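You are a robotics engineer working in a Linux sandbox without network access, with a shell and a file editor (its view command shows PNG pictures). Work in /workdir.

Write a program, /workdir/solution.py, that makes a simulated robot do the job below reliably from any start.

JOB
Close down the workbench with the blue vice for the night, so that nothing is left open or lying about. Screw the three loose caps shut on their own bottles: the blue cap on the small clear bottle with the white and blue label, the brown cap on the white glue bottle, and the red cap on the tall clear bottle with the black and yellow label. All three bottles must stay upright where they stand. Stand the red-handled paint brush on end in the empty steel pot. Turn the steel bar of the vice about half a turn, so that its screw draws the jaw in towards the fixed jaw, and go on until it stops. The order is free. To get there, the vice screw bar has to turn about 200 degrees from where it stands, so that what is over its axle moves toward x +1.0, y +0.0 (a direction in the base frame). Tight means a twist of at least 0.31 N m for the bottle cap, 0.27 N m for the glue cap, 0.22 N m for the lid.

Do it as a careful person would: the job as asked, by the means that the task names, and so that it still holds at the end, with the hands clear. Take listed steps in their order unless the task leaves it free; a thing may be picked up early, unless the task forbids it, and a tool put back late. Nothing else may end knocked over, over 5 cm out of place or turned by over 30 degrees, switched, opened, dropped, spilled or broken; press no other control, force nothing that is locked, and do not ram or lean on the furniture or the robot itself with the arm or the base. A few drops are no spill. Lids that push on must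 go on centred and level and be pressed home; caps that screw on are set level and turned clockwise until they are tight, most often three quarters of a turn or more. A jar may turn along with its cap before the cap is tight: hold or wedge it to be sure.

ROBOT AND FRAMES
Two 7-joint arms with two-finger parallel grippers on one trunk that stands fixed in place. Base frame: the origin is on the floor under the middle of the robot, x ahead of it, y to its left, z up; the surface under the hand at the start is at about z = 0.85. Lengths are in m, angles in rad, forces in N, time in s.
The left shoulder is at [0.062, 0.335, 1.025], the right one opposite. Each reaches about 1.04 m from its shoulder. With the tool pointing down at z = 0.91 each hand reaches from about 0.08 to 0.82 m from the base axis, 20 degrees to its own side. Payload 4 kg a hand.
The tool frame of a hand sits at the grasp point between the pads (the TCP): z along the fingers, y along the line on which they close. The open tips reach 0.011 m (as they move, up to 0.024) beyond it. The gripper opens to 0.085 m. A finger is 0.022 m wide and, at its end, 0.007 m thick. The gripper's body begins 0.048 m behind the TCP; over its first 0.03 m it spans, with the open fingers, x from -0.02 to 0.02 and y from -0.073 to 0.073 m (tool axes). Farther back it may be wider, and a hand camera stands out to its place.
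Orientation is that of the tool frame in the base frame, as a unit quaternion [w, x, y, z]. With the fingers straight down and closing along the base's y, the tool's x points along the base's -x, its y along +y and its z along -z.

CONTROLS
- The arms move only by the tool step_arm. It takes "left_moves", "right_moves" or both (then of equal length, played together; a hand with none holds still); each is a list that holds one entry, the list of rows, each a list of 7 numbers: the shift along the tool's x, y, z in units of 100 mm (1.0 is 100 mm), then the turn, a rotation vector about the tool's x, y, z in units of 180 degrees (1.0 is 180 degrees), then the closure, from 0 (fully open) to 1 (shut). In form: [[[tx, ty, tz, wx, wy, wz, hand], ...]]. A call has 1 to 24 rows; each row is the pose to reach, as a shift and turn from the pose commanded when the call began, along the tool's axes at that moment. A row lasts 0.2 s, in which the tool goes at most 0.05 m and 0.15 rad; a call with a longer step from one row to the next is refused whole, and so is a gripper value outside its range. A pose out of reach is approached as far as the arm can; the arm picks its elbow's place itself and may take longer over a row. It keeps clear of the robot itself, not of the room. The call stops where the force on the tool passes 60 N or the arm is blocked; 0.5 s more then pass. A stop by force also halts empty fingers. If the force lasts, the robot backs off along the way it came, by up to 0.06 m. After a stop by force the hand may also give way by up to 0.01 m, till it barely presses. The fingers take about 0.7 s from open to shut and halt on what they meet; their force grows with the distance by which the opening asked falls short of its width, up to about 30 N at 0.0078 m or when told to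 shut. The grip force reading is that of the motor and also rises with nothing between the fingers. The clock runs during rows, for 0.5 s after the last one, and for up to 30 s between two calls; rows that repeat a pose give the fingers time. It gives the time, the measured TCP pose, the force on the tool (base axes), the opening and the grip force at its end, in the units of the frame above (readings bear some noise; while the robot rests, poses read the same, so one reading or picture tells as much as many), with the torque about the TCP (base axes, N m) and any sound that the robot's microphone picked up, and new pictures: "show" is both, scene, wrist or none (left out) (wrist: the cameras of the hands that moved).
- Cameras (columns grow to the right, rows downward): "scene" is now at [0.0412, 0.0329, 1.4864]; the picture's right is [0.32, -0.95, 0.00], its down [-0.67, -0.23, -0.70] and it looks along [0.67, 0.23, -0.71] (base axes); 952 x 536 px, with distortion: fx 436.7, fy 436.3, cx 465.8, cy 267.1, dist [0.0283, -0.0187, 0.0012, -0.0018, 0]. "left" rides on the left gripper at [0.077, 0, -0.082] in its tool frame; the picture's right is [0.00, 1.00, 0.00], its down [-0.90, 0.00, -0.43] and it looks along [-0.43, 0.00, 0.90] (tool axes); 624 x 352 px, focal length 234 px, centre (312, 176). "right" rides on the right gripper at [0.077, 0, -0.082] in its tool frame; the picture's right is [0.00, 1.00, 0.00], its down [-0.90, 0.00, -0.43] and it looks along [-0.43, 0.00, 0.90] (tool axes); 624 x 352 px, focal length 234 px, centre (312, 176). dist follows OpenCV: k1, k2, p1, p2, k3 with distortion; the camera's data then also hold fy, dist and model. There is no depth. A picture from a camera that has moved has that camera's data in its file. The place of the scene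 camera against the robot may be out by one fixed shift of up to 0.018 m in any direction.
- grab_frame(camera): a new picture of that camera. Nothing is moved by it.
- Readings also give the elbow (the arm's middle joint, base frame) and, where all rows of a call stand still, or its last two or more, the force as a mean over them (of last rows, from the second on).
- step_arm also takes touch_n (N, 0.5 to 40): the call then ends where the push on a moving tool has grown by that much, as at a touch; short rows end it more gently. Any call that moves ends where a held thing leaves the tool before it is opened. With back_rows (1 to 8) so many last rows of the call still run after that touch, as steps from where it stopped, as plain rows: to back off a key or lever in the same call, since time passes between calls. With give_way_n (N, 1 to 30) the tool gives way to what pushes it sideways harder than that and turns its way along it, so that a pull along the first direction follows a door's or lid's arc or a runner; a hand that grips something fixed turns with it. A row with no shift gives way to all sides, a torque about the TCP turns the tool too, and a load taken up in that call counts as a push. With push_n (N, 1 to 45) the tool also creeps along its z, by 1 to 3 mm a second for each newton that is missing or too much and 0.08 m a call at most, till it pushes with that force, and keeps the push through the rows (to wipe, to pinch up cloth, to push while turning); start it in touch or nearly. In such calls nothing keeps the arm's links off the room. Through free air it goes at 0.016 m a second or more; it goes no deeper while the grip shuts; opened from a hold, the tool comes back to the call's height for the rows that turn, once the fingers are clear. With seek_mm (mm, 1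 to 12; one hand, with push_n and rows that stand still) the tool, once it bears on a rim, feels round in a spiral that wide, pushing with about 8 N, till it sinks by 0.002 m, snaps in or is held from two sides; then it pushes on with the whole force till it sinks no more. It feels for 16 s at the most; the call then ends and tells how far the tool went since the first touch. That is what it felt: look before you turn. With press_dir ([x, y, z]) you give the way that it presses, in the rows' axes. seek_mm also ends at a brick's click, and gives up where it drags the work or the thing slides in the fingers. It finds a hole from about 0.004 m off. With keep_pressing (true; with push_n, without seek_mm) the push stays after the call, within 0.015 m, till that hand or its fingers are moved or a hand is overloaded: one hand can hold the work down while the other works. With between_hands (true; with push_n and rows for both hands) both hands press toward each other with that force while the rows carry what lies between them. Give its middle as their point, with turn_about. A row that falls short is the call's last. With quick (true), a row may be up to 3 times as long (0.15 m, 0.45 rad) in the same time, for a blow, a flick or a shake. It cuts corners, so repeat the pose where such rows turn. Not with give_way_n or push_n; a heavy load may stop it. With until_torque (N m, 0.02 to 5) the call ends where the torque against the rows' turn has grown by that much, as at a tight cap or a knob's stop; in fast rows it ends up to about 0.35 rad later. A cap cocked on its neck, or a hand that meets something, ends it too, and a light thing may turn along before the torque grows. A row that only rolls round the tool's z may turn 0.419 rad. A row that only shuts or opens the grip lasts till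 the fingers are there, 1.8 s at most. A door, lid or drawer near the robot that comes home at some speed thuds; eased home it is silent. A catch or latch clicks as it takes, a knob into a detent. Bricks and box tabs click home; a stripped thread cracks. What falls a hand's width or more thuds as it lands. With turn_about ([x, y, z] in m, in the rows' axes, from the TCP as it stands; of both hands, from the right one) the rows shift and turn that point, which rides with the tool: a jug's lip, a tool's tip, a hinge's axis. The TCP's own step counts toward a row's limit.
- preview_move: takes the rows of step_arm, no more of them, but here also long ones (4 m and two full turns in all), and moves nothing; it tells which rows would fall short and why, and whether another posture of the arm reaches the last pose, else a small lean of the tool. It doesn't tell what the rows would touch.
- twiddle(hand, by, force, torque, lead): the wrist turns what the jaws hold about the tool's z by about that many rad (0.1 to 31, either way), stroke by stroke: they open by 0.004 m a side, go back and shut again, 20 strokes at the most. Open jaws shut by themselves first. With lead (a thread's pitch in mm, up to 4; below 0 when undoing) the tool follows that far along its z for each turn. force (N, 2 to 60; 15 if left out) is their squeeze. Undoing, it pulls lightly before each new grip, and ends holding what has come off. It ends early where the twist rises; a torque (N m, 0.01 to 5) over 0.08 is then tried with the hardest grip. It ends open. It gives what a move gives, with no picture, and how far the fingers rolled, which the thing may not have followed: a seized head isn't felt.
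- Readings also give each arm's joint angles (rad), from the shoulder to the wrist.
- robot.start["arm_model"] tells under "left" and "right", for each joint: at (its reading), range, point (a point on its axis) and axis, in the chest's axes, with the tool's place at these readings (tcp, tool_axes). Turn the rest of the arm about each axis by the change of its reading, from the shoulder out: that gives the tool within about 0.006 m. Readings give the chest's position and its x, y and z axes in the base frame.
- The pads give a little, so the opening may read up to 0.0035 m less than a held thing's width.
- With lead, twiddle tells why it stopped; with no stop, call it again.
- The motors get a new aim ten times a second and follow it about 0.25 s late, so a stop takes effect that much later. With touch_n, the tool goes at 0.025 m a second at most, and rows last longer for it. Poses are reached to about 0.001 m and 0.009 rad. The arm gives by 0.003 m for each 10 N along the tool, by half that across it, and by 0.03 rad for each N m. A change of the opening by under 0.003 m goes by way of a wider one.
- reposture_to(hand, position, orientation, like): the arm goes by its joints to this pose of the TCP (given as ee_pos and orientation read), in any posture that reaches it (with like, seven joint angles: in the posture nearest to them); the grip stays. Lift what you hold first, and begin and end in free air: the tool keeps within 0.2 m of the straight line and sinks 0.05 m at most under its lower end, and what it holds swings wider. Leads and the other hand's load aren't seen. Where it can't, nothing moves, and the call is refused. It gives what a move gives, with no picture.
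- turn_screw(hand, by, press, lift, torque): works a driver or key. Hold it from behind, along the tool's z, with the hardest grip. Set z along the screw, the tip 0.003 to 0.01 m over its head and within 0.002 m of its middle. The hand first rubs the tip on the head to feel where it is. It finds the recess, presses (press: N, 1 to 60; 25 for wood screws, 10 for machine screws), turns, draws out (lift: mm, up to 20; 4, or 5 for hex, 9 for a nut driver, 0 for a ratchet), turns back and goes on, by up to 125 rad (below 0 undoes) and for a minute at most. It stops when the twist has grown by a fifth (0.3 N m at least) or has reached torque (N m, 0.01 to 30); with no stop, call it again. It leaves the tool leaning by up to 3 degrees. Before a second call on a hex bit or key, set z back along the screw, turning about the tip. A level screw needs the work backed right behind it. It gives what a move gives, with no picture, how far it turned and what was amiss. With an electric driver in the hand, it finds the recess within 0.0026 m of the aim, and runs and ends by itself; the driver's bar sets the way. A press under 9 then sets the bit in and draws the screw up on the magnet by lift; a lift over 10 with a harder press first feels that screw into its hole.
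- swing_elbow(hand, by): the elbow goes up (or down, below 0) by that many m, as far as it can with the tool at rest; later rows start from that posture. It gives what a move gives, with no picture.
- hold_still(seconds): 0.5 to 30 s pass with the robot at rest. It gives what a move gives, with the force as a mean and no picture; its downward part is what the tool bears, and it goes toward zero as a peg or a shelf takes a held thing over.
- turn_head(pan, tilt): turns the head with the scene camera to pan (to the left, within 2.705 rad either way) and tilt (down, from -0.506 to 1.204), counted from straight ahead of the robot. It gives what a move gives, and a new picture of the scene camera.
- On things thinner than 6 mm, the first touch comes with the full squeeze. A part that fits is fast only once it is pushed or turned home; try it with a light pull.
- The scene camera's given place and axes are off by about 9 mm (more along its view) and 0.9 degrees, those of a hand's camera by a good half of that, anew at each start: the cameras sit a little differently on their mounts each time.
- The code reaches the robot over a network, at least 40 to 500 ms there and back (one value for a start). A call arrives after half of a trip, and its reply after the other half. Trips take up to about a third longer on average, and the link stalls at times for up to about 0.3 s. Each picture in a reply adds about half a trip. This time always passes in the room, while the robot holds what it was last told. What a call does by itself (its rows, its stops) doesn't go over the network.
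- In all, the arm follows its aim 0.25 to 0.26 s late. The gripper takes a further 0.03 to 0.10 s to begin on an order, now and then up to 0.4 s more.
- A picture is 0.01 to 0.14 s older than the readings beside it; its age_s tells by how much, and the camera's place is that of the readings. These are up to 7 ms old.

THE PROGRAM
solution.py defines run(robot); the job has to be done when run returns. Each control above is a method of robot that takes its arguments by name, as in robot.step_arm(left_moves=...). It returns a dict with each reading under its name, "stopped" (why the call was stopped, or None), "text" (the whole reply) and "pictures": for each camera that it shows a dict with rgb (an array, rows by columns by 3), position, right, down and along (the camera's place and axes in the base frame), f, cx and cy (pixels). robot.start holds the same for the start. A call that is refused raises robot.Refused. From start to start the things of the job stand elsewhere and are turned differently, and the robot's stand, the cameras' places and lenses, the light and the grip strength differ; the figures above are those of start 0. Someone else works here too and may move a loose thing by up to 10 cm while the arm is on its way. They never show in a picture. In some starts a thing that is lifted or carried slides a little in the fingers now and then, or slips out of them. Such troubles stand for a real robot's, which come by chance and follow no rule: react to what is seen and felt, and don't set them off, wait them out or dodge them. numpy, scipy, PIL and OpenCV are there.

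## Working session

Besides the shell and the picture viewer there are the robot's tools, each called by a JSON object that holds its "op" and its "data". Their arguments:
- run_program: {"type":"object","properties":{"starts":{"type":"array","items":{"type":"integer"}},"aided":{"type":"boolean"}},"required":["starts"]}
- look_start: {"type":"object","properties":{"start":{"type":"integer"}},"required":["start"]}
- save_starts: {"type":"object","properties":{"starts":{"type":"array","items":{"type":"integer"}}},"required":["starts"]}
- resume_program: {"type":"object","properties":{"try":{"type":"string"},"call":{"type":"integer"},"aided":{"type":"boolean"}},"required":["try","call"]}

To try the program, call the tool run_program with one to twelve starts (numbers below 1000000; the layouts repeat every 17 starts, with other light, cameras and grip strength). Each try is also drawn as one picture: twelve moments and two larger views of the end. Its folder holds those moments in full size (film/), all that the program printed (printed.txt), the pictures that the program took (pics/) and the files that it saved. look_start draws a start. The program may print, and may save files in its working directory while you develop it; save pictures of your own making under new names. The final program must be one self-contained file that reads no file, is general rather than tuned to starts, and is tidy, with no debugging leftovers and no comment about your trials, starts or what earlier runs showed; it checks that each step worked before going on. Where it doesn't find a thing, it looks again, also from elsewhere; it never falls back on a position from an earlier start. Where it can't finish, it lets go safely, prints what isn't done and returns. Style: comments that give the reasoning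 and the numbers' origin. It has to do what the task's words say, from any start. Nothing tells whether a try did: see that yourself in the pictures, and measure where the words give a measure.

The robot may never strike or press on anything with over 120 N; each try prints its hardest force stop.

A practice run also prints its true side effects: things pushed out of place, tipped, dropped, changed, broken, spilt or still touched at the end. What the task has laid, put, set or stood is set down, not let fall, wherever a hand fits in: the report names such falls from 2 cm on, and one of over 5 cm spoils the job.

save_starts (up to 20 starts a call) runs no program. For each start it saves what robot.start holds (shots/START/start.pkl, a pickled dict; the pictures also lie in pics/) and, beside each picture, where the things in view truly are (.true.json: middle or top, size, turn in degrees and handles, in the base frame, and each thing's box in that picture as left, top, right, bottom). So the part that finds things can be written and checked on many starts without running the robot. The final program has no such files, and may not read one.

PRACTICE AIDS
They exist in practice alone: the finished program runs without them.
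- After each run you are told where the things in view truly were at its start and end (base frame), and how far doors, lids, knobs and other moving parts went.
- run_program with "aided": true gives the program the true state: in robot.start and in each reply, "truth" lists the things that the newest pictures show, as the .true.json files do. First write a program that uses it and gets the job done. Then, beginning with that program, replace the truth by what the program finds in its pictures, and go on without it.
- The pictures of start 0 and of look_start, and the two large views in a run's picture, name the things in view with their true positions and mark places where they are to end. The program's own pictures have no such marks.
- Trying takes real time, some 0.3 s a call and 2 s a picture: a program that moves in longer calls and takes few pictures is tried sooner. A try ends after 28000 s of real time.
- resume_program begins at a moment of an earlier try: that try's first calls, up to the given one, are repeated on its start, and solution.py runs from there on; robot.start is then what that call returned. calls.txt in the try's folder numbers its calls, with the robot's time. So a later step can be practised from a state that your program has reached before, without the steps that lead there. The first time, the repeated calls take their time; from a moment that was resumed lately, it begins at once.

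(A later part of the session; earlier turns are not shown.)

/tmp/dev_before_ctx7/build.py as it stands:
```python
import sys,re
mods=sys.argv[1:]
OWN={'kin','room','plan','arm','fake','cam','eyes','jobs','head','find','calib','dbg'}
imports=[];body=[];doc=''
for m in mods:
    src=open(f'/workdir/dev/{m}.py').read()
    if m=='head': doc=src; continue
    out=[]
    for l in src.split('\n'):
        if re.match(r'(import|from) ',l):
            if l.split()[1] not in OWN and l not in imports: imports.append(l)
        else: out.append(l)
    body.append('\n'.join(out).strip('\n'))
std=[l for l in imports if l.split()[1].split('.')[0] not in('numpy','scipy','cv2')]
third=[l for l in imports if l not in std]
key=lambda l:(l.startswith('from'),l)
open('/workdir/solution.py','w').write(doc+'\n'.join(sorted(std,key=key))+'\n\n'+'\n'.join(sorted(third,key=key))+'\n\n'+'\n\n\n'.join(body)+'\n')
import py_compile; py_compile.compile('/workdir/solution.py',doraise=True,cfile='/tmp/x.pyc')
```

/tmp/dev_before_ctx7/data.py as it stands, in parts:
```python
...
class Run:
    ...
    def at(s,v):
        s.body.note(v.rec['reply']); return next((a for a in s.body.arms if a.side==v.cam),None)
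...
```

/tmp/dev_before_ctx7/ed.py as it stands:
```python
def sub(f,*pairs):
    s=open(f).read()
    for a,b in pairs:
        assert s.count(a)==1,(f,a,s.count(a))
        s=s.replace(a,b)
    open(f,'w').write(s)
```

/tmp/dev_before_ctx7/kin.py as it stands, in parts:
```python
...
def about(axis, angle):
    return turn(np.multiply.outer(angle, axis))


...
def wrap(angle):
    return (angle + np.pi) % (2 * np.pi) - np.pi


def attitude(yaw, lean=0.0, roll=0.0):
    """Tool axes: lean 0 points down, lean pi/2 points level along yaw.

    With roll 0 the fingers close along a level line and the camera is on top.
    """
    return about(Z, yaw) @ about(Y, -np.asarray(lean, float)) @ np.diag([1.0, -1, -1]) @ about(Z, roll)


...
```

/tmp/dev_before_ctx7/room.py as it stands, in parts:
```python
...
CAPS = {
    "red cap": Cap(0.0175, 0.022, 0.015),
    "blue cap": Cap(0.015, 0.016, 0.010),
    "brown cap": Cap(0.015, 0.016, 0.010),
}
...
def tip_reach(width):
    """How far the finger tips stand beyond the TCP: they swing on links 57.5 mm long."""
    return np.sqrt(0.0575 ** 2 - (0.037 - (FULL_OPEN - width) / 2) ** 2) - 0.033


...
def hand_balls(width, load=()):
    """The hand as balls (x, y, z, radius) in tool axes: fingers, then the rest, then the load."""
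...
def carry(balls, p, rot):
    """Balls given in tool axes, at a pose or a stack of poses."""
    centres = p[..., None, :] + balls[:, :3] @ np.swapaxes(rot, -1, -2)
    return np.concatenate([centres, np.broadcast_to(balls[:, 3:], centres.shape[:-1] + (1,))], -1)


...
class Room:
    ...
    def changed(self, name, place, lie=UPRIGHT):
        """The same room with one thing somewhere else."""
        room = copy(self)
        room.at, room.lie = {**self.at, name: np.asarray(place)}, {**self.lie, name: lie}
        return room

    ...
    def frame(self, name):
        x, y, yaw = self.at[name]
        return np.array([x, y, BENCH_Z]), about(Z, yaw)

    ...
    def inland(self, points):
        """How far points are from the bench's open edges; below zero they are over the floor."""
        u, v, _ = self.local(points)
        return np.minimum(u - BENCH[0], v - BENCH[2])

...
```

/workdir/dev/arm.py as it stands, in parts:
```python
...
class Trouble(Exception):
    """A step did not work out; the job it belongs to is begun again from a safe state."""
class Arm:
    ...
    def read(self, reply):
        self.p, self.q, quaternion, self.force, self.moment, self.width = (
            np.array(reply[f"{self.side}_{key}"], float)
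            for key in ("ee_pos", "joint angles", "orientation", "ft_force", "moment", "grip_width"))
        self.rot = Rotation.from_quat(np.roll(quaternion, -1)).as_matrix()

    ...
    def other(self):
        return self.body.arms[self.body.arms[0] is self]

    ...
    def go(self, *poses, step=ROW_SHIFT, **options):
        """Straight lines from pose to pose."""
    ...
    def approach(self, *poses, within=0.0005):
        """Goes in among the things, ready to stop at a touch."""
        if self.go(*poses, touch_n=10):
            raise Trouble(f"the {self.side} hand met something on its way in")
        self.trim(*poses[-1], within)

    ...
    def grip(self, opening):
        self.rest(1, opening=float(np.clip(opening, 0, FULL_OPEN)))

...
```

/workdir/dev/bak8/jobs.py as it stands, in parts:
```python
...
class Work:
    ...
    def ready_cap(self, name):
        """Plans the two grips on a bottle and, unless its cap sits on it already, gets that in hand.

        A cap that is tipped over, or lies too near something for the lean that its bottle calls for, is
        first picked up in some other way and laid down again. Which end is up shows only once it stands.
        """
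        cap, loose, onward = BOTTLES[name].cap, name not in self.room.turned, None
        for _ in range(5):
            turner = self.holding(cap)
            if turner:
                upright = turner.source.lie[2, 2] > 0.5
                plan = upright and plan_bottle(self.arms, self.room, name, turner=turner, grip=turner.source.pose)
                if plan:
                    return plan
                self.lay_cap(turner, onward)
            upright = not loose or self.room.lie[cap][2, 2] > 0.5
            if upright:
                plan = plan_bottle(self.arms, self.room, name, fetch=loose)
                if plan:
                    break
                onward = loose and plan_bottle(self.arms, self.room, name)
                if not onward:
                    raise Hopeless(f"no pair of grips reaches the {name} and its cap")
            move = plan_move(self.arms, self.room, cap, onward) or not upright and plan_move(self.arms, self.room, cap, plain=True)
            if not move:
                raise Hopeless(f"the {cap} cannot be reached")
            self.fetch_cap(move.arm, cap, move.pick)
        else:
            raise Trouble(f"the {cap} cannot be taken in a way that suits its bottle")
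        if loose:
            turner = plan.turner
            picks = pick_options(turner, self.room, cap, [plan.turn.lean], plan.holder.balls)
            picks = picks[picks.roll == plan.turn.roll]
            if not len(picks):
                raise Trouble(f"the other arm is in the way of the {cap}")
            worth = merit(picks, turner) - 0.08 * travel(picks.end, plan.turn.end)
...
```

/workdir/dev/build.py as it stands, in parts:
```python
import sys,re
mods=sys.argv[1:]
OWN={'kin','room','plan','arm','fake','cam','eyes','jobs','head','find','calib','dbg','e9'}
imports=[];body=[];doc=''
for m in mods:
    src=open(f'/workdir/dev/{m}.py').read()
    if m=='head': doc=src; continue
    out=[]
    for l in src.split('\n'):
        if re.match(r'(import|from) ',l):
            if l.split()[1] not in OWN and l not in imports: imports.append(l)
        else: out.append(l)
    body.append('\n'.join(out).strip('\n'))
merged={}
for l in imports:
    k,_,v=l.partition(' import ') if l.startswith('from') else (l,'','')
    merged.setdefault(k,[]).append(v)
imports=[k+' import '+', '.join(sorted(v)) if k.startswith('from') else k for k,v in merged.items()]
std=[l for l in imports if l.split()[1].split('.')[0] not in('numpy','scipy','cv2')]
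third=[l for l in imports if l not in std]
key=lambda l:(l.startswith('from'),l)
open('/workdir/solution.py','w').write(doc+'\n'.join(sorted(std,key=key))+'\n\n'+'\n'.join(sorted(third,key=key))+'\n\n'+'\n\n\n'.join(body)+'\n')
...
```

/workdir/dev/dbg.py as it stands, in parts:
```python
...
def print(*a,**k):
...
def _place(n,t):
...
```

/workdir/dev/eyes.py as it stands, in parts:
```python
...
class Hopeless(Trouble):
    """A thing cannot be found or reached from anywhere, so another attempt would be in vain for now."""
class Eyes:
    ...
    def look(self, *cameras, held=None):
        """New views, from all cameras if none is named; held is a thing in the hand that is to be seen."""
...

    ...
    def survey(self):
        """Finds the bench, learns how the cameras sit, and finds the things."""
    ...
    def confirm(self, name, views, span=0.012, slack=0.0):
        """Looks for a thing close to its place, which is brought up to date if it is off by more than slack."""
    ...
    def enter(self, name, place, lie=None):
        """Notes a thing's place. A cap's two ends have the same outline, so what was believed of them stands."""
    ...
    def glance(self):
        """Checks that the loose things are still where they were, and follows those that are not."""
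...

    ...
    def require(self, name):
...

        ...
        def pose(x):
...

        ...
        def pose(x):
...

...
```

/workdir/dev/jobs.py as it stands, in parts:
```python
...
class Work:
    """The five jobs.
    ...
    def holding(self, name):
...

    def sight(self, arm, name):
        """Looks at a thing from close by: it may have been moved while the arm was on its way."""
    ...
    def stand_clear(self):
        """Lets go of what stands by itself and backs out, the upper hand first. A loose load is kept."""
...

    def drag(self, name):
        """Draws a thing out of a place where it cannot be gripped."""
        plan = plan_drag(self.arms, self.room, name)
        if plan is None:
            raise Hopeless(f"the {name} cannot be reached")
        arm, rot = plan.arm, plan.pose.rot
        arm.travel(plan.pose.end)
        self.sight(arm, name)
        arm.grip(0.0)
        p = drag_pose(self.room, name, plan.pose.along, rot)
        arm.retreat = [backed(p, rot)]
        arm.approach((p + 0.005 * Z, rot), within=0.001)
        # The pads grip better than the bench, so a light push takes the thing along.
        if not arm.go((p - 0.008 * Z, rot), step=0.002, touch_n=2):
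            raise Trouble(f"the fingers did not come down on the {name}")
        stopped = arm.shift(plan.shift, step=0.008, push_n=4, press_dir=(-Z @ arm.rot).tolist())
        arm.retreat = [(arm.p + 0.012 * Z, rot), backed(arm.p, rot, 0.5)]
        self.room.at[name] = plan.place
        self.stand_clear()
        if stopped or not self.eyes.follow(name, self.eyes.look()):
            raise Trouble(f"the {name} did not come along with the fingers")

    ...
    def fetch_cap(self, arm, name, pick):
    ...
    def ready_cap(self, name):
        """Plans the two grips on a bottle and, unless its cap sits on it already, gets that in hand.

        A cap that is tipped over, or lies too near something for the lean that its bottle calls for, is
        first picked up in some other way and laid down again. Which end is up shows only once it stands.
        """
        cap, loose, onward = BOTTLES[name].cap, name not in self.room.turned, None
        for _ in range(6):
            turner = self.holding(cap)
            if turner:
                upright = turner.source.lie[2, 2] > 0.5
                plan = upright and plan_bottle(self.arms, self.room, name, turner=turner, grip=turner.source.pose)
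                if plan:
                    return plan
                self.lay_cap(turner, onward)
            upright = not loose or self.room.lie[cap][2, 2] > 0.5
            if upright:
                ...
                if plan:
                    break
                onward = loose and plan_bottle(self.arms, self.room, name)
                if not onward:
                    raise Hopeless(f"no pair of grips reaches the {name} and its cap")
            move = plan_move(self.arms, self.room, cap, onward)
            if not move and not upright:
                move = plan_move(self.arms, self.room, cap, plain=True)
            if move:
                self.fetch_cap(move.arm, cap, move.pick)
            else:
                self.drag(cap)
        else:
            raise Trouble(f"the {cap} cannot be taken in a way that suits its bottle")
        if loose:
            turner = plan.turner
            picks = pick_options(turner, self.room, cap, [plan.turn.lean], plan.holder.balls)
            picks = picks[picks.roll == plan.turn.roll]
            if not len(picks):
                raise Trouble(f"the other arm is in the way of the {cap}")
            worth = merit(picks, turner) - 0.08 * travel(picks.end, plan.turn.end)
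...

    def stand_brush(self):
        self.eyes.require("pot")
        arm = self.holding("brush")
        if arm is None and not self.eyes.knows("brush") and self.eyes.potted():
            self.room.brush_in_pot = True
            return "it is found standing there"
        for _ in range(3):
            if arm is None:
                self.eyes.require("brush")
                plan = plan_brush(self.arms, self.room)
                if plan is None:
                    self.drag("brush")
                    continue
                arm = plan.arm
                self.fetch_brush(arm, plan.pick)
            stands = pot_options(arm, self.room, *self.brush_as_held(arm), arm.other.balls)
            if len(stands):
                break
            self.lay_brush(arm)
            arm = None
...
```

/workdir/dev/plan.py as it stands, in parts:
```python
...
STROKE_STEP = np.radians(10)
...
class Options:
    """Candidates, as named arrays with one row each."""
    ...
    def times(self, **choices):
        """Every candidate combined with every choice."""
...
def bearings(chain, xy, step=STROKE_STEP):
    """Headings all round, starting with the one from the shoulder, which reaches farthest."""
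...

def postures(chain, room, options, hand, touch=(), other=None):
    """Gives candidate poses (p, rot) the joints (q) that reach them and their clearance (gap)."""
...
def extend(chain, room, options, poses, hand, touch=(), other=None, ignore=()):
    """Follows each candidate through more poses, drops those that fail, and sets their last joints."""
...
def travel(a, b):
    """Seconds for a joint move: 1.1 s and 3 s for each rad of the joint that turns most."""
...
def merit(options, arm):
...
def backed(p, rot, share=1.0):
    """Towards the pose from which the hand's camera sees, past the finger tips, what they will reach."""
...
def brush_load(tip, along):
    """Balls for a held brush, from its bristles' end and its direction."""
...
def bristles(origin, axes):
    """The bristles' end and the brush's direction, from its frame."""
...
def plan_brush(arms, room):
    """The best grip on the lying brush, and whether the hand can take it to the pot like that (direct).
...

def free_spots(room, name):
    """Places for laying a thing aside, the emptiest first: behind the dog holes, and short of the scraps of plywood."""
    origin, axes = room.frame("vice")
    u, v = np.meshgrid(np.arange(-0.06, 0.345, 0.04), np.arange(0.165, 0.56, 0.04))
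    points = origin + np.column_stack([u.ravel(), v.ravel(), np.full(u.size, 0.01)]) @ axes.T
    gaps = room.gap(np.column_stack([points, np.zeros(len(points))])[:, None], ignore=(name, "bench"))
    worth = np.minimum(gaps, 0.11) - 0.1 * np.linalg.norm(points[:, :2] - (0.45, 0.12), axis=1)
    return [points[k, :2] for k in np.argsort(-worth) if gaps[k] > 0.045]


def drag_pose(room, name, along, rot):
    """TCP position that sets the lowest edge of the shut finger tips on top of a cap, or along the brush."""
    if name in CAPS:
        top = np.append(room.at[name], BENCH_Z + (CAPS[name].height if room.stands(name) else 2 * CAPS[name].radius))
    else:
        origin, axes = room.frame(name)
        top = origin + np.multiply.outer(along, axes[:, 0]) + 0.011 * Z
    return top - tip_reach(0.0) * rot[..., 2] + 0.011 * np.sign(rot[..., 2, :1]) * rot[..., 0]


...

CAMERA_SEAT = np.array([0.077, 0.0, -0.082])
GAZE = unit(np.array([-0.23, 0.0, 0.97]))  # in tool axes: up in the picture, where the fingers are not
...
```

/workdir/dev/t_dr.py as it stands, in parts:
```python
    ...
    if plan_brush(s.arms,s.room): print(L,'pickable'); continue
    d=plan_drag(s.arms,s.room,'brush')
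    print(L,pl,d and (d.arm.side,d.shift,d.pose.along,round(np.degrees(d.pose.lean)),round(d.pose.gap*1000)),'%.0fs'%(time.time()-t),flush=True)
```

```bash
cd /workdir; sed -n '19,100p' runs/033_start208/log.txt | grep -v tell_ends | cut -c1-215
```

```text
  survey [] t=41.7 real=52 v10 None
  glance [] t=41.7 real=10 v13 None
  plan_drag ('left', array([ 0.0383, -0.0924,  0.    ]), np.float64(-0.02), np.float64(44.0), np.float64(0.0), np.float32(0.034608245))
      confirm brush 1v s=0.52 True err [ 0.2  0.3 -2.7]
  pinpoint ['brush'] t=72.8 real=1 v14 left [0.8303 0.1409 0.9545] w 0.0849 True
    stop: 80.4 stopped in row 6 (left hand): the force on the tool changed by as much as was asked; the commanded pose now li 
      confirm brush 3v s=0.41 True err [ 2.2 -0.1  0.5]
  drag ['brush'] t=89.0 real=25 v17 None
Done dragging brush: [0.861  0.1403 3.2817] -> [0.8992 0.0479 3.2817] lie [0. 0. 1.] true [0.897, 0.048, 0.856] 0.
  glance [] t=89.0 real=3 v20 None
  plan_drag ('right', array([-0.0383, -0.0924,  0.    ]), np.float64(0.0), np.float64(44.0), np.float64(0.0), np.float32(0.03843578))
      confirm red cap 1v s=0.72/0.47 True err [-0.4  0.6]
  pinpoint ['red cap'] t=98.4 real=2 v21 right [0.7124 0.0826 0.9644] w 0.0851 True
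    stop: 105.7 stopped in row 5 (right hand): the force on the tool changed by as much as was asked; the commanded pose now l 
      confirm red cap 3v s=0.00/0.00 False err [-37.4 -92.3]
      hunt red cap 3v s=0.61/0.55 True err [-3.5 -4.8]
  drag ['red cap'] t=114.6 real=25 v24 None
Done dragging red cap: [0.7458 0.1201] -> [0.7415 0.1152] lie [0. 0. 1.] true [0.745, 0.12, 0.861] 0.
  glance [] t=114.6 real=3 v27 None
      confirm red cap 1v s=0.75/0.49 True err [-0.   0.9] lie [ 0. -0. -1.] true tilt 0
  pinpoint ['red cap'] t=123.4 real=1 v28 right [0.7385 0.0612 0.942 ] w 0.0531 True
      confirm red cap 1v s=0.75/0.45 True err [-0.3  0.4] lie [ 0. -0. -1.] true tilt 0
  pinpoint ['red cap'] t=126.1 real=1 v29 right [0.7376 0.0895 0.8995] w 0.0531 True
  fetch_cap ['red cap'] t=132.5 real=14 v29 right [0.7366 0.0606 0.9421] w 0.0345 None
    stop: 148.1 stopped in row 5 (right hand): the force on the tool changed by as much as was asked; the commanded pose now l 
  lower [] t=148.1 real=8 v29 right [0.4662 0.2242 0.8777] w 0.0345 -0.00021000563941064865
  lay_cap [] t=155.9 real=20 v29 right [ 0.3765 -0.4266  1.3935] w 0.0533 None
Done turning: None.
  glance [] t=155.9 real=3 v32 None
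  plan_drag ('left', array([-0.0433,  0.025 , -0.    ]), np.float64(0.0), np.float64(12.000000000000002), np.float64(0.0), np.float32(0.043194428))
      confirm red cap 1v s=0.53/0.72 True err [-0.2  0.3] lie [ 0.8617 -0.5075  0.    ] true tilt 90
  pinpoint ['red cap'] t=160.6 real=1 v33 left [0.4726 0.2169 0.9945] w 0.0 True
    stop: 168.4 stopped in row 6 (left hand): the force on the tool changed by as much as was asked; the commanded pose now li 
      confirm red cap 3v s=0.59/0.56 True err [-22.2  10.3] lie [-0.2392 -0.971  -0.    ] true tilt 90
  drag ['red cap'] t=174.3 real=16 v36 None
Done dragging red cap: [0.4791 0.2163] -> [0.4578 0.2273] lie [-0.2392 -0.971  -0.    ] true [0.48, 0.217, 0.867] 90.
  glance [] t=174.3 real=2 v39 None
      confirm red cap 1v s=0.76/0.59 True err [0.8 3.8] lie [0. 0. 1.] true tilt 180
  pinpoint ['red cap'] t=180.2 real=1 v40 left [0.449  0.1923 0.9596] w 0.0535 True
  !fetch_cap: the red cap is not quite as it was seen before
While turning: the red cap is not quite as it was seen before.
  glance [] t=183.8 real=2 v43 None
      confirm red cap 1v s=0.76/0.56 True err [-2.5  1.5] lie [0. 0. 1.] true tilt 180
  pinpoint ['red cap'] t=188.0 real=1 v44 left [0.4604 0.2328 0.9602] w 0.0535 True
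      confirm red cap 1v s=0.78/0.65 True err [-2.5  1.5] lie [0. 0. 1.] true tilt 180
  pinpoint ['red cap'] t=190.9 real=1 v45 left [0.4572 0.2289 0.9043] w 0.0535 True
  fetch_cap ['red cap'] t=198.6 real=11 v45 left [0.4566 0.2299 0.9609] w 0.0344 None
    stop: 207.7 stopped in row 3 (left hand): the force on the tool changed by as much as was asked; the commanded pose now li 
  lower [] t=207.7 real=7 v45 left [0.4794 0.2157 0.8756] w 0.0344 0.00036611341904246864
  lay_cap [] t=212.4 real=11 v45 left [0.3868 0.2786 1.3944] w 0.0537 None
Done turning: None.
  glance [] t=212.4 real=3 v48 None
  plan_drag ('left', array([0.0462, 0.0191, 0.    ]), np.float64(0.0), np.float64(12.000000000000002), np.float64(0.0), np.float32(0.043206632))
      confirm red cap 1v s=0.74/0.48 True err [-1.7  0.8] lie [0. 0. 1.] true tilt 180
  pinpoint ['red cap'] t=221.1 real=1 v49 left [0.4725 0.2163 0.9815] w 0.0537 True
    stop: 228.3 stopped in row 7 (left hand): the force on the tool changed by as much as was asked; the commanded pose now li 
      confirm red cap 3v s=0.55/0.71 True err [27.   9.9] lie [-0.9503 -0.3115  0.    ] true tilt 180
  drag ['red cap'] t=234.2 real=21 v52 None
Done dragging red cap: [0.4791 0.2163] -> [0.509  0.2239] lie [-0.9503 -0.3115  0.    ] true [0.482, 0.214, 0.861] 180.
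  glance [] t=234.2 real=2 v55 None
      confirm brown cap 1v s=0.78/0.58 True err [-0.7  0.6]
  pinpoint ['brown cap'] t=247.5 real=1 v56 left [0.5645 0.1202 0.9608] w 0.048 True
      confirm brown cap 1v s=0.79/0.68 True err [-0.9  0.8]
  pinpoint ['brown cap'] t=250.4 real=1 v57 left [0.5641 0.121  0.905 ] w 0.048 True
  fetch_cap ['brown cap'] t=256.1 real=13 v57 left [0.5633 0.1211 0.961 ] w 0.0297 None
  ready_cap ['glue bottle'] t=256.1 real=21 v57 sc 8.8 turn left yaw -11 lean 0 roll 0 stroke 100 gap 31 | hold yaw 2 lean 76 roll -180 h 0.04 in 0.016 gap 17
      confirm glue bottle 1v s=0.31 True err [-0.6  0.3]
  pinpoint ['glue bottle'] t=258.4 real=1 v58 left [0.3258 0.1698 1.0938] w 0.0297 True
      confirm glue bottle 2v s=0.34 True err [-0.4  0.3]
  pinpoint ['glue bottle'] t=268.8 real=1 v60 right [0.2477 0.1667 0.9092] w 0.0853 True
  hold_bottle ['glue bottle'] t=277.8 real=21 v60 right [0.3214 0.1691 0.8918] w 0.0517 None
      confirm glue bottle 1v s=0.26 True err [-0.4  0.5]
      in_hand 1 ['0.66'] [0. 0. 0.] err (array([-0.9, -0.1,  0.1]), 0)
  held_cap [] t=277.8 real=1 v62 left [0.3261 0.1692 1.0936] w 0.0297 [0.     0.     0.0257]
    stop: 288.0 stopped in row 9 (left hand): the force on the tool changed by as much as was asked; the commanded pose now li 
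  seat_cap ['glue bottle'] t=288.0 real=16 v62 left [0.3256 0.169  0.9941] w 0.0297 [0.3256 0.1693 0.9684]
[0.02][0.02][-0.01][-0.01][-0.00][0.02][-0.01][0.02][0.05][0.02][0.06][0.20][0.31][0.37][0.46]  screw_cap ['glue bottle'] t=316.6 real=58 v62 0.4594973231580661
      score 0.53
  capped ['glue bottle'] t=321.8 real=3 v65 True
```

```bash
cd /workdir/dev; python3 - <<'EOF'
import re
from ed import sub
s=open('plan.py').read()
a,b=s.index('def drag_pose'),s.index('CAMERA_SEAT = ')
s=s[:a]+s[b:]
new='''def drag_pose(room, along, rot):
    """TCP position that sets the lowest edge of the shut finger tips on the lying brush, which is 11 mm thick."""
    origin, axes = room.frame("brush")
    top = origin + np.multiply.outer(along, axes[:, 0]) + 0.011 * Z
    return top - tip_reach(0.0) * rot[..., 2] + 0.011 * np.sign(rot[..., 2, :1]) * rot[..., 0]


def plan_drag(arms, room):
    """Where to press the shut finger tips on a brush that no grip fits, and which way to draw it so that one does."""
    place, hand, touch, found = room.at["brush"], hand_balls(0.0), ("brush", "bench"), []
    shifts = np.vstack([length * about(Z, np.arange(16) * np.pi / 8)[:, :, 0] for length in (0.05, 0.1, 0.16)])
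    shares = np.linspace(0, 1, 7)[:, None]
    swept = carry(brush_load(*bristles(*room.frame("brush"))), shares * shifts[:, None], np.eye(3))
    gaps = room.gap(swept, ignore=(*touch, "clutter"))
    # It may touch something as it lies, but must not be drawn any further against it, nor to the bench's edge.
    clear = (gaps[:, 1:].min(1) > min(gaps[0, 0] - 0.001, 0.004)) & (room.inland(swept[:, -1, :, :3]).min(1) > 0.02)
    for arm in arms:
        options = Options().times(along=(-0.058, -0.02, 0.025, 0.055), yaw=bearings(arm.chain, place, 2 * STROKE_STEP),
                                  lean=np.radians([12, 28, 44, 58, 70]), roll=(0.0, np.pi))
        options.rot = attitude(options.yaw, options.lean, options.roll)
        options.p = drag_pose(room, options.along, options.rot)
        options = postures(arm.chain, room, options, hand, touch, arm.other.parked)
        way = [backed(options.p, options.rot, share) for share in (0.33, 0.67, 1.0)]
        options = extend(arm.chain, room, options, way, hand, touch, arm.other.parked)
        options = options[np.argsort(-merit(options, arm))[:150]]
        for shift, gap in zip(shifts[clear], gaps[clear, -1]):
            drags = options[:]
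            way = [(drags.p + share * shift, drags.rot) for share in shares[1:]]
            drags.over = drags.end
            drags = extend(arm.chain, room, drags, way + [backed(*way[-1], 0.5)], hand, touch, arm.other.parked)
            if len(drags):
                worth = merit(drags, arm) + 15 * min(gap, 0.08) - 3 * np.linalg.norm(shift)
                found.append(Plan(worth=worth.max(), arm=arm, pose=drags[worth.argmax()], shift=shift))
    found.sort(key=lambda plan: -plan.worth)
    return next((plan for plan in found[:16] if plan_brush(arms, room.changed("brush", place + plan.shift))), None)


'''
a=s.index('def free_spots')
open('plan.py','w').write(s[:a]+new+s[a:])
s=open('jobs.py').read()
a,b=s.index('    def drag(self, name)'),s.index('    # Caps\n')
s=s[:a]+s[b:]
new='''    def drag_brush(self):
        """Draws the brush out of a place where it cannot be gripped."""
        plan = plan_drag(self.arms, self.room)
        if plan is None:
            raise Hopeless("the brush cannot be reached")
        arm, rot = plan.arm, plan.pose.rot
        arm.travel(plan.pose.over)
        self.sight(arm, "brush")
        arm.grip(0.0)
        p = drag_pose(self.room, plan.pose.along, rot)
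        arm.retreat = [backed(p, rot)]
        arm.approach((p + 0.005 * Z, rot), within=0.001)
        if not arm.go((p - 0.008 * Z, rot), step=0.002, touch_n=2):
            raise Trouble("the fingers did not come down on the brush")
        # The pads hold it better than the bench does, so a light push takes it along.
        stopped = arm.shift(plan.shift, step=0.008, push_n=4, press_dir=(-Z @ arm.rot).tolist())
        arm.retreat = [(arm.p + 0.012 * Z, rot), backed(arm.p, rot, 0.5)]
        self.eyes.enter("brush", self.room.at["brush"] + plan.shift)
        self.stand_clear()
        if stopped or not self.eyes.confirm("brush", self.eyes.look()):
            raise Trouble("the brush did not come along with the fingers")

'''
a=s.index('    def stand_brush')
open('jobs.py','w').write(s[:a]+new+s[a:])
sub('jobs.py',('''            if move:
                self.fetch_cap(move.arm, cap, move.pick)
            else:
                self.drag(cap)
''','''            if not move:
                raise Hopeless(f"the {cap} cannot be reached")
            self.fetch_cap(move.arm, cap, move.pick)
'''),('''        for _ in range(6):
            turner = self.holding(cap)''','''        for _ in range(5):
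            turner = self.holding(cap)'''),('self.drag("brush")','self.drag_brush()'))
sub('dbg.py',("'drag'","'drag_brush'"))
sub('t_dr.py',("plan_drag(s.arms,s.room,'brush')","plan_drag(s.arms,s.room)"))
EOF
cat > e10.py <<'EOF'
# practice only: drags are forced on the brush, at given spots and leans
_times=Options.times; _force={}
def _tm(self,**k):
    if 'along' in k and _force: k.update(_force)
    return _times(self,**k)
Options.times=_tm
def run(robot):
    w=Work(robot); w.eyes.survey()
    for c in CAPS: pass
    for along,lean in [(-.058,12),(.025,58),(.055,44),(-.058,58),(.025,12),(.055,70),(-.02,70),(.055,28),(.025,44),(-.058,44)]:
        _force.update(along=[along],lean=np.radians([lean]))
        try:
            w.stand_clear(); w.eyes.glance(); w.eyes.require('brush'); a=w.room.at['brush'].copy(); w.drag_brush(); r='ok'
        except Trouble as e: r=e
        w.stand_clear(); w.eyes.look(); print(along,lean,r,'| planned',_last_shift[0],'true',wrap(_place('brush',_T['brush'])-a))
_pd=plan_drag; _last_shift=[None]
def plan_drag(*a):
    d=_pd(*a); _last_shift[0]=d and (d.shift.round(3),round(np.degrees(wrap(d.pose.yaw)))); return d
EOF
OMP_NUM_THREADS=1 python3 t_dr.py; python3 build.py kin room plan arm cam find eyes jobs dbg e10
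```

```text
8 [1.02, -0.11, 1.4] None 1s
10 [0.82, 0.35, 1.42] ('left', array([-0.06, -0.15,  0.  ]), np.float64(-0.058), 28, 40) 4s
14 [0.83, 0.16, 4.79] ('right', array([-0.04, -0.09,  0.  ]), np.float64(0.025), 44, 33) 4s
1 [0.95, 0.23, 5.96] ('left', array([-0.07, -0.07,  0.  ]), np.float64(0.025), 58, 20) 2s
1 [0.9, 0.17, 4.95] ('left', array([-0.02, -0.05,  0.  ]), np.float64(0.025), 28, 40) 5s
1 [0.93, 0.36, 3.92] None 0s
5 [0.46, 0.12, 3.1] ('right', array([-0.04,  0.09,  0.  ]), np.float64(-0.058), 12, 16) 6s
9 [0.84, -0.08, 5.22] None 2s
9 [0.74, -0.08, 4.43] ('right', array([-0.09,  0.04,  0.  ]), np.float64(0.055), 44, 30) 4s
9 [0.78, -0.05, 0.83] ('left', array([-0.16,  0.  ,  0.  ]), np.float64(0.025), 44, 18) 5s
11 [0.52, 0.16, 1.0] ('right', array([ 0.15, -0.06,  0.  ]), np.float64(0.025), 58, 25) 4s
4 [1.046, 0.271, 2.48] None 4s
```

{"op": "run_program", "data": {"starts": [112], "aided": true}}

```text
start 112: the program ran to its end; ended at 277 s after 175 calls; force stops 0; side effects: former was pushed out of place; picture: runs/034_start112/film.png
truly, at the start (base frame, m): alcohol bottle middle [0.63, 0.36, 0.924], turned 88.0 degrees; round glue bottle middle [0.336, 0.489, 0.914], turned 73.0 degrees; sugar soap bottle middle [0.599, 0.516, 0.971], turned -18.0 degrees; paint brush middle [0.801, 0.178, 0.856], turned -38.0 degrees; brush pot middle [0.868, 0.359, 0.89], turned -91.0 degrees; vice screw bar middle [0.38, -0.099, 0.896], turned to 200.0 degrees (shut 0.0, open 200.0); vice jaw middle [0.38, -0.024, 0.92], slid to 0.0033 (shut 0.0, open 0.08); wood stain tin middle [0.45, 0.475, 0.909], turned -10.0 degrees; glue cap middle [0.51, 0.21, 0.858], turned -90.0 degrees; bottle cap middle [0.6, 0.21, 0.858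], turned -90.0 degrees
truly, at the end (base frame, m): alcohol bottle middle [0.63, 0.36, 0.924], turned 88.0 degrees; round glue bottle middle [0.336, 0.489, 0.914], turned 73.0 degrees; sugar soap bottle middle [0.599, 0.516, 0.971], turned -18.0 degrees; paint brush middle [0.892, 0.143, 0.856], turned -38.0 degrees; brush pot middle [0.868, 0.359, 0.89], turned -91.0 degrees; foam model stand middle [1.564, -1.413, 0.943], turned -90.0 degrees; vice screw bar middle [0.38, -0.099, 0.896], turned to 200.0 degrees (shut 0.0, open 200.0)
truly, parts that move: vice screw bar turns from 0 (shut) to 200 (open) degrees: 200 at the start, 200 to 200 on the way, 200 at the end; vice jaw slides from 0 (shut) to 80 (open) mm: 3.3 at the start, 3.3 to 3.3 on the way, 3.3 at the end; left side bench drawer slides from 0 (shut) to 385 (open) mm: 0 at the start, 0 to 0 on the way, 0 at the end
-0.058 12 ok | planned (array([0.046, 0.019, 0.   ]), 8) true [ 0.0394  0.0142 -0.0359]
0.025 58 ok | planned (array([ 0.019, -0.046,  0.   ]), 54) true [ 0.0187 -0.0475  0.0036]
0.055 44 ok | planned (array([0.  , 0.05, 0.  ]), -13) true [-0.0004  0.0512  0.0157]
-0.058 58 ok | planned (array([ 0.019, -0.046,  0.   ]), 53) true [ 0.0181 -0.047   0.0157]
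0.025 12 the brush cannot be reached | planned None true [-0.0008 -0.0006  0.0052]
0.055 70 ok | planned (array([0.035, 0.035, 0.   ]), 30) true [ 0.0312  0.0334 -0.0122]
-0.02 70 ok | planned (array([0.05, 0.  , 0.  ]), 31) true [0.0486 0.0006 0.02  ]
0.055 28 the brush cannot be reached | planned None true [-0.0009 -0.0009  0.0063]
0.025 44 ok | planned (array([-0.05,  0.  ,  0.  ]), -9) true [-0.0519  0.0001 -0.0111]
-0.058 44 ok | planned (array([-0.019, -0.046,  0.   ]), 10) true [-0.0167 -0.0432  0.078 ]
```

```bash
cd /workdir; ls dev; wc -l dev/{head,kin,room,plan,arm,cam,find,eyes,jobs}.py
```

```text
arm.py
bak8
base.py
build.py
cam.py
data.py
dbg.py
e1.py
e10.py
e2.py
e3.py
e4.py
e5.py
e6.py
e7.py
e8.py
e9.py
ed.py
ends.py
eyes.py
fake.py
final_v1.py
final_v2.py
find.py
g4.py
head.py
jobs.py
kin.py
layouts.py
ld.py
ls.py
m0.jpg
m1.jpg
m2.jpg
mont.py
o1.txt
o2.txt
old
p4
plan.py
pv.py
room.py
scan.py
sv.py
t1.py
t2.py
t_a.py
t_b.py
t_b2.py
t_bd.py
t_br.py
t_c208.py
t_c3.py
t_c4.py
t_c5.py
t_c6.py
t_c7.py
t_cal.py
t_cal2.py
t_cap.py
t_carry.py
t_cd.py
t_col.py
t_col2.py
t_d.py
t_dbg.py
t_dr.py
t_f1.py
t_f2.py
t_h.py
t_h2.py
t_hb.py
t_hb2.py
t_i.py
t_i2.py
t_i3.py
t_kin.py
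t_l.py
t_lay.py
t_lb.py
t_n.py
t_o.py
t_o2.py
t_o3.py
t_p.py
t_p2.py
t_p3.py
t_p4.py
t_pin.py
t_plan.py
t_r.py
t_s.py
t_s2.py
t_s3.py
t_s4.py
t_tb.py
t_tour.py
t_v.py
t_v2.py
t_v3.py
t_v4.py
t_w.py
t_x.py
t_y.py
unused.py
v.jpg
    13 dev/head.py
   120 dev/kin.py
   211 dev/room.py
   597 dev/plan.py
   170 dev/arm.py
   202 dev/cam.py
   243 dev/find.py
   302 dev/eyes.py
   480 dev/jobs.py
  2338 total
```

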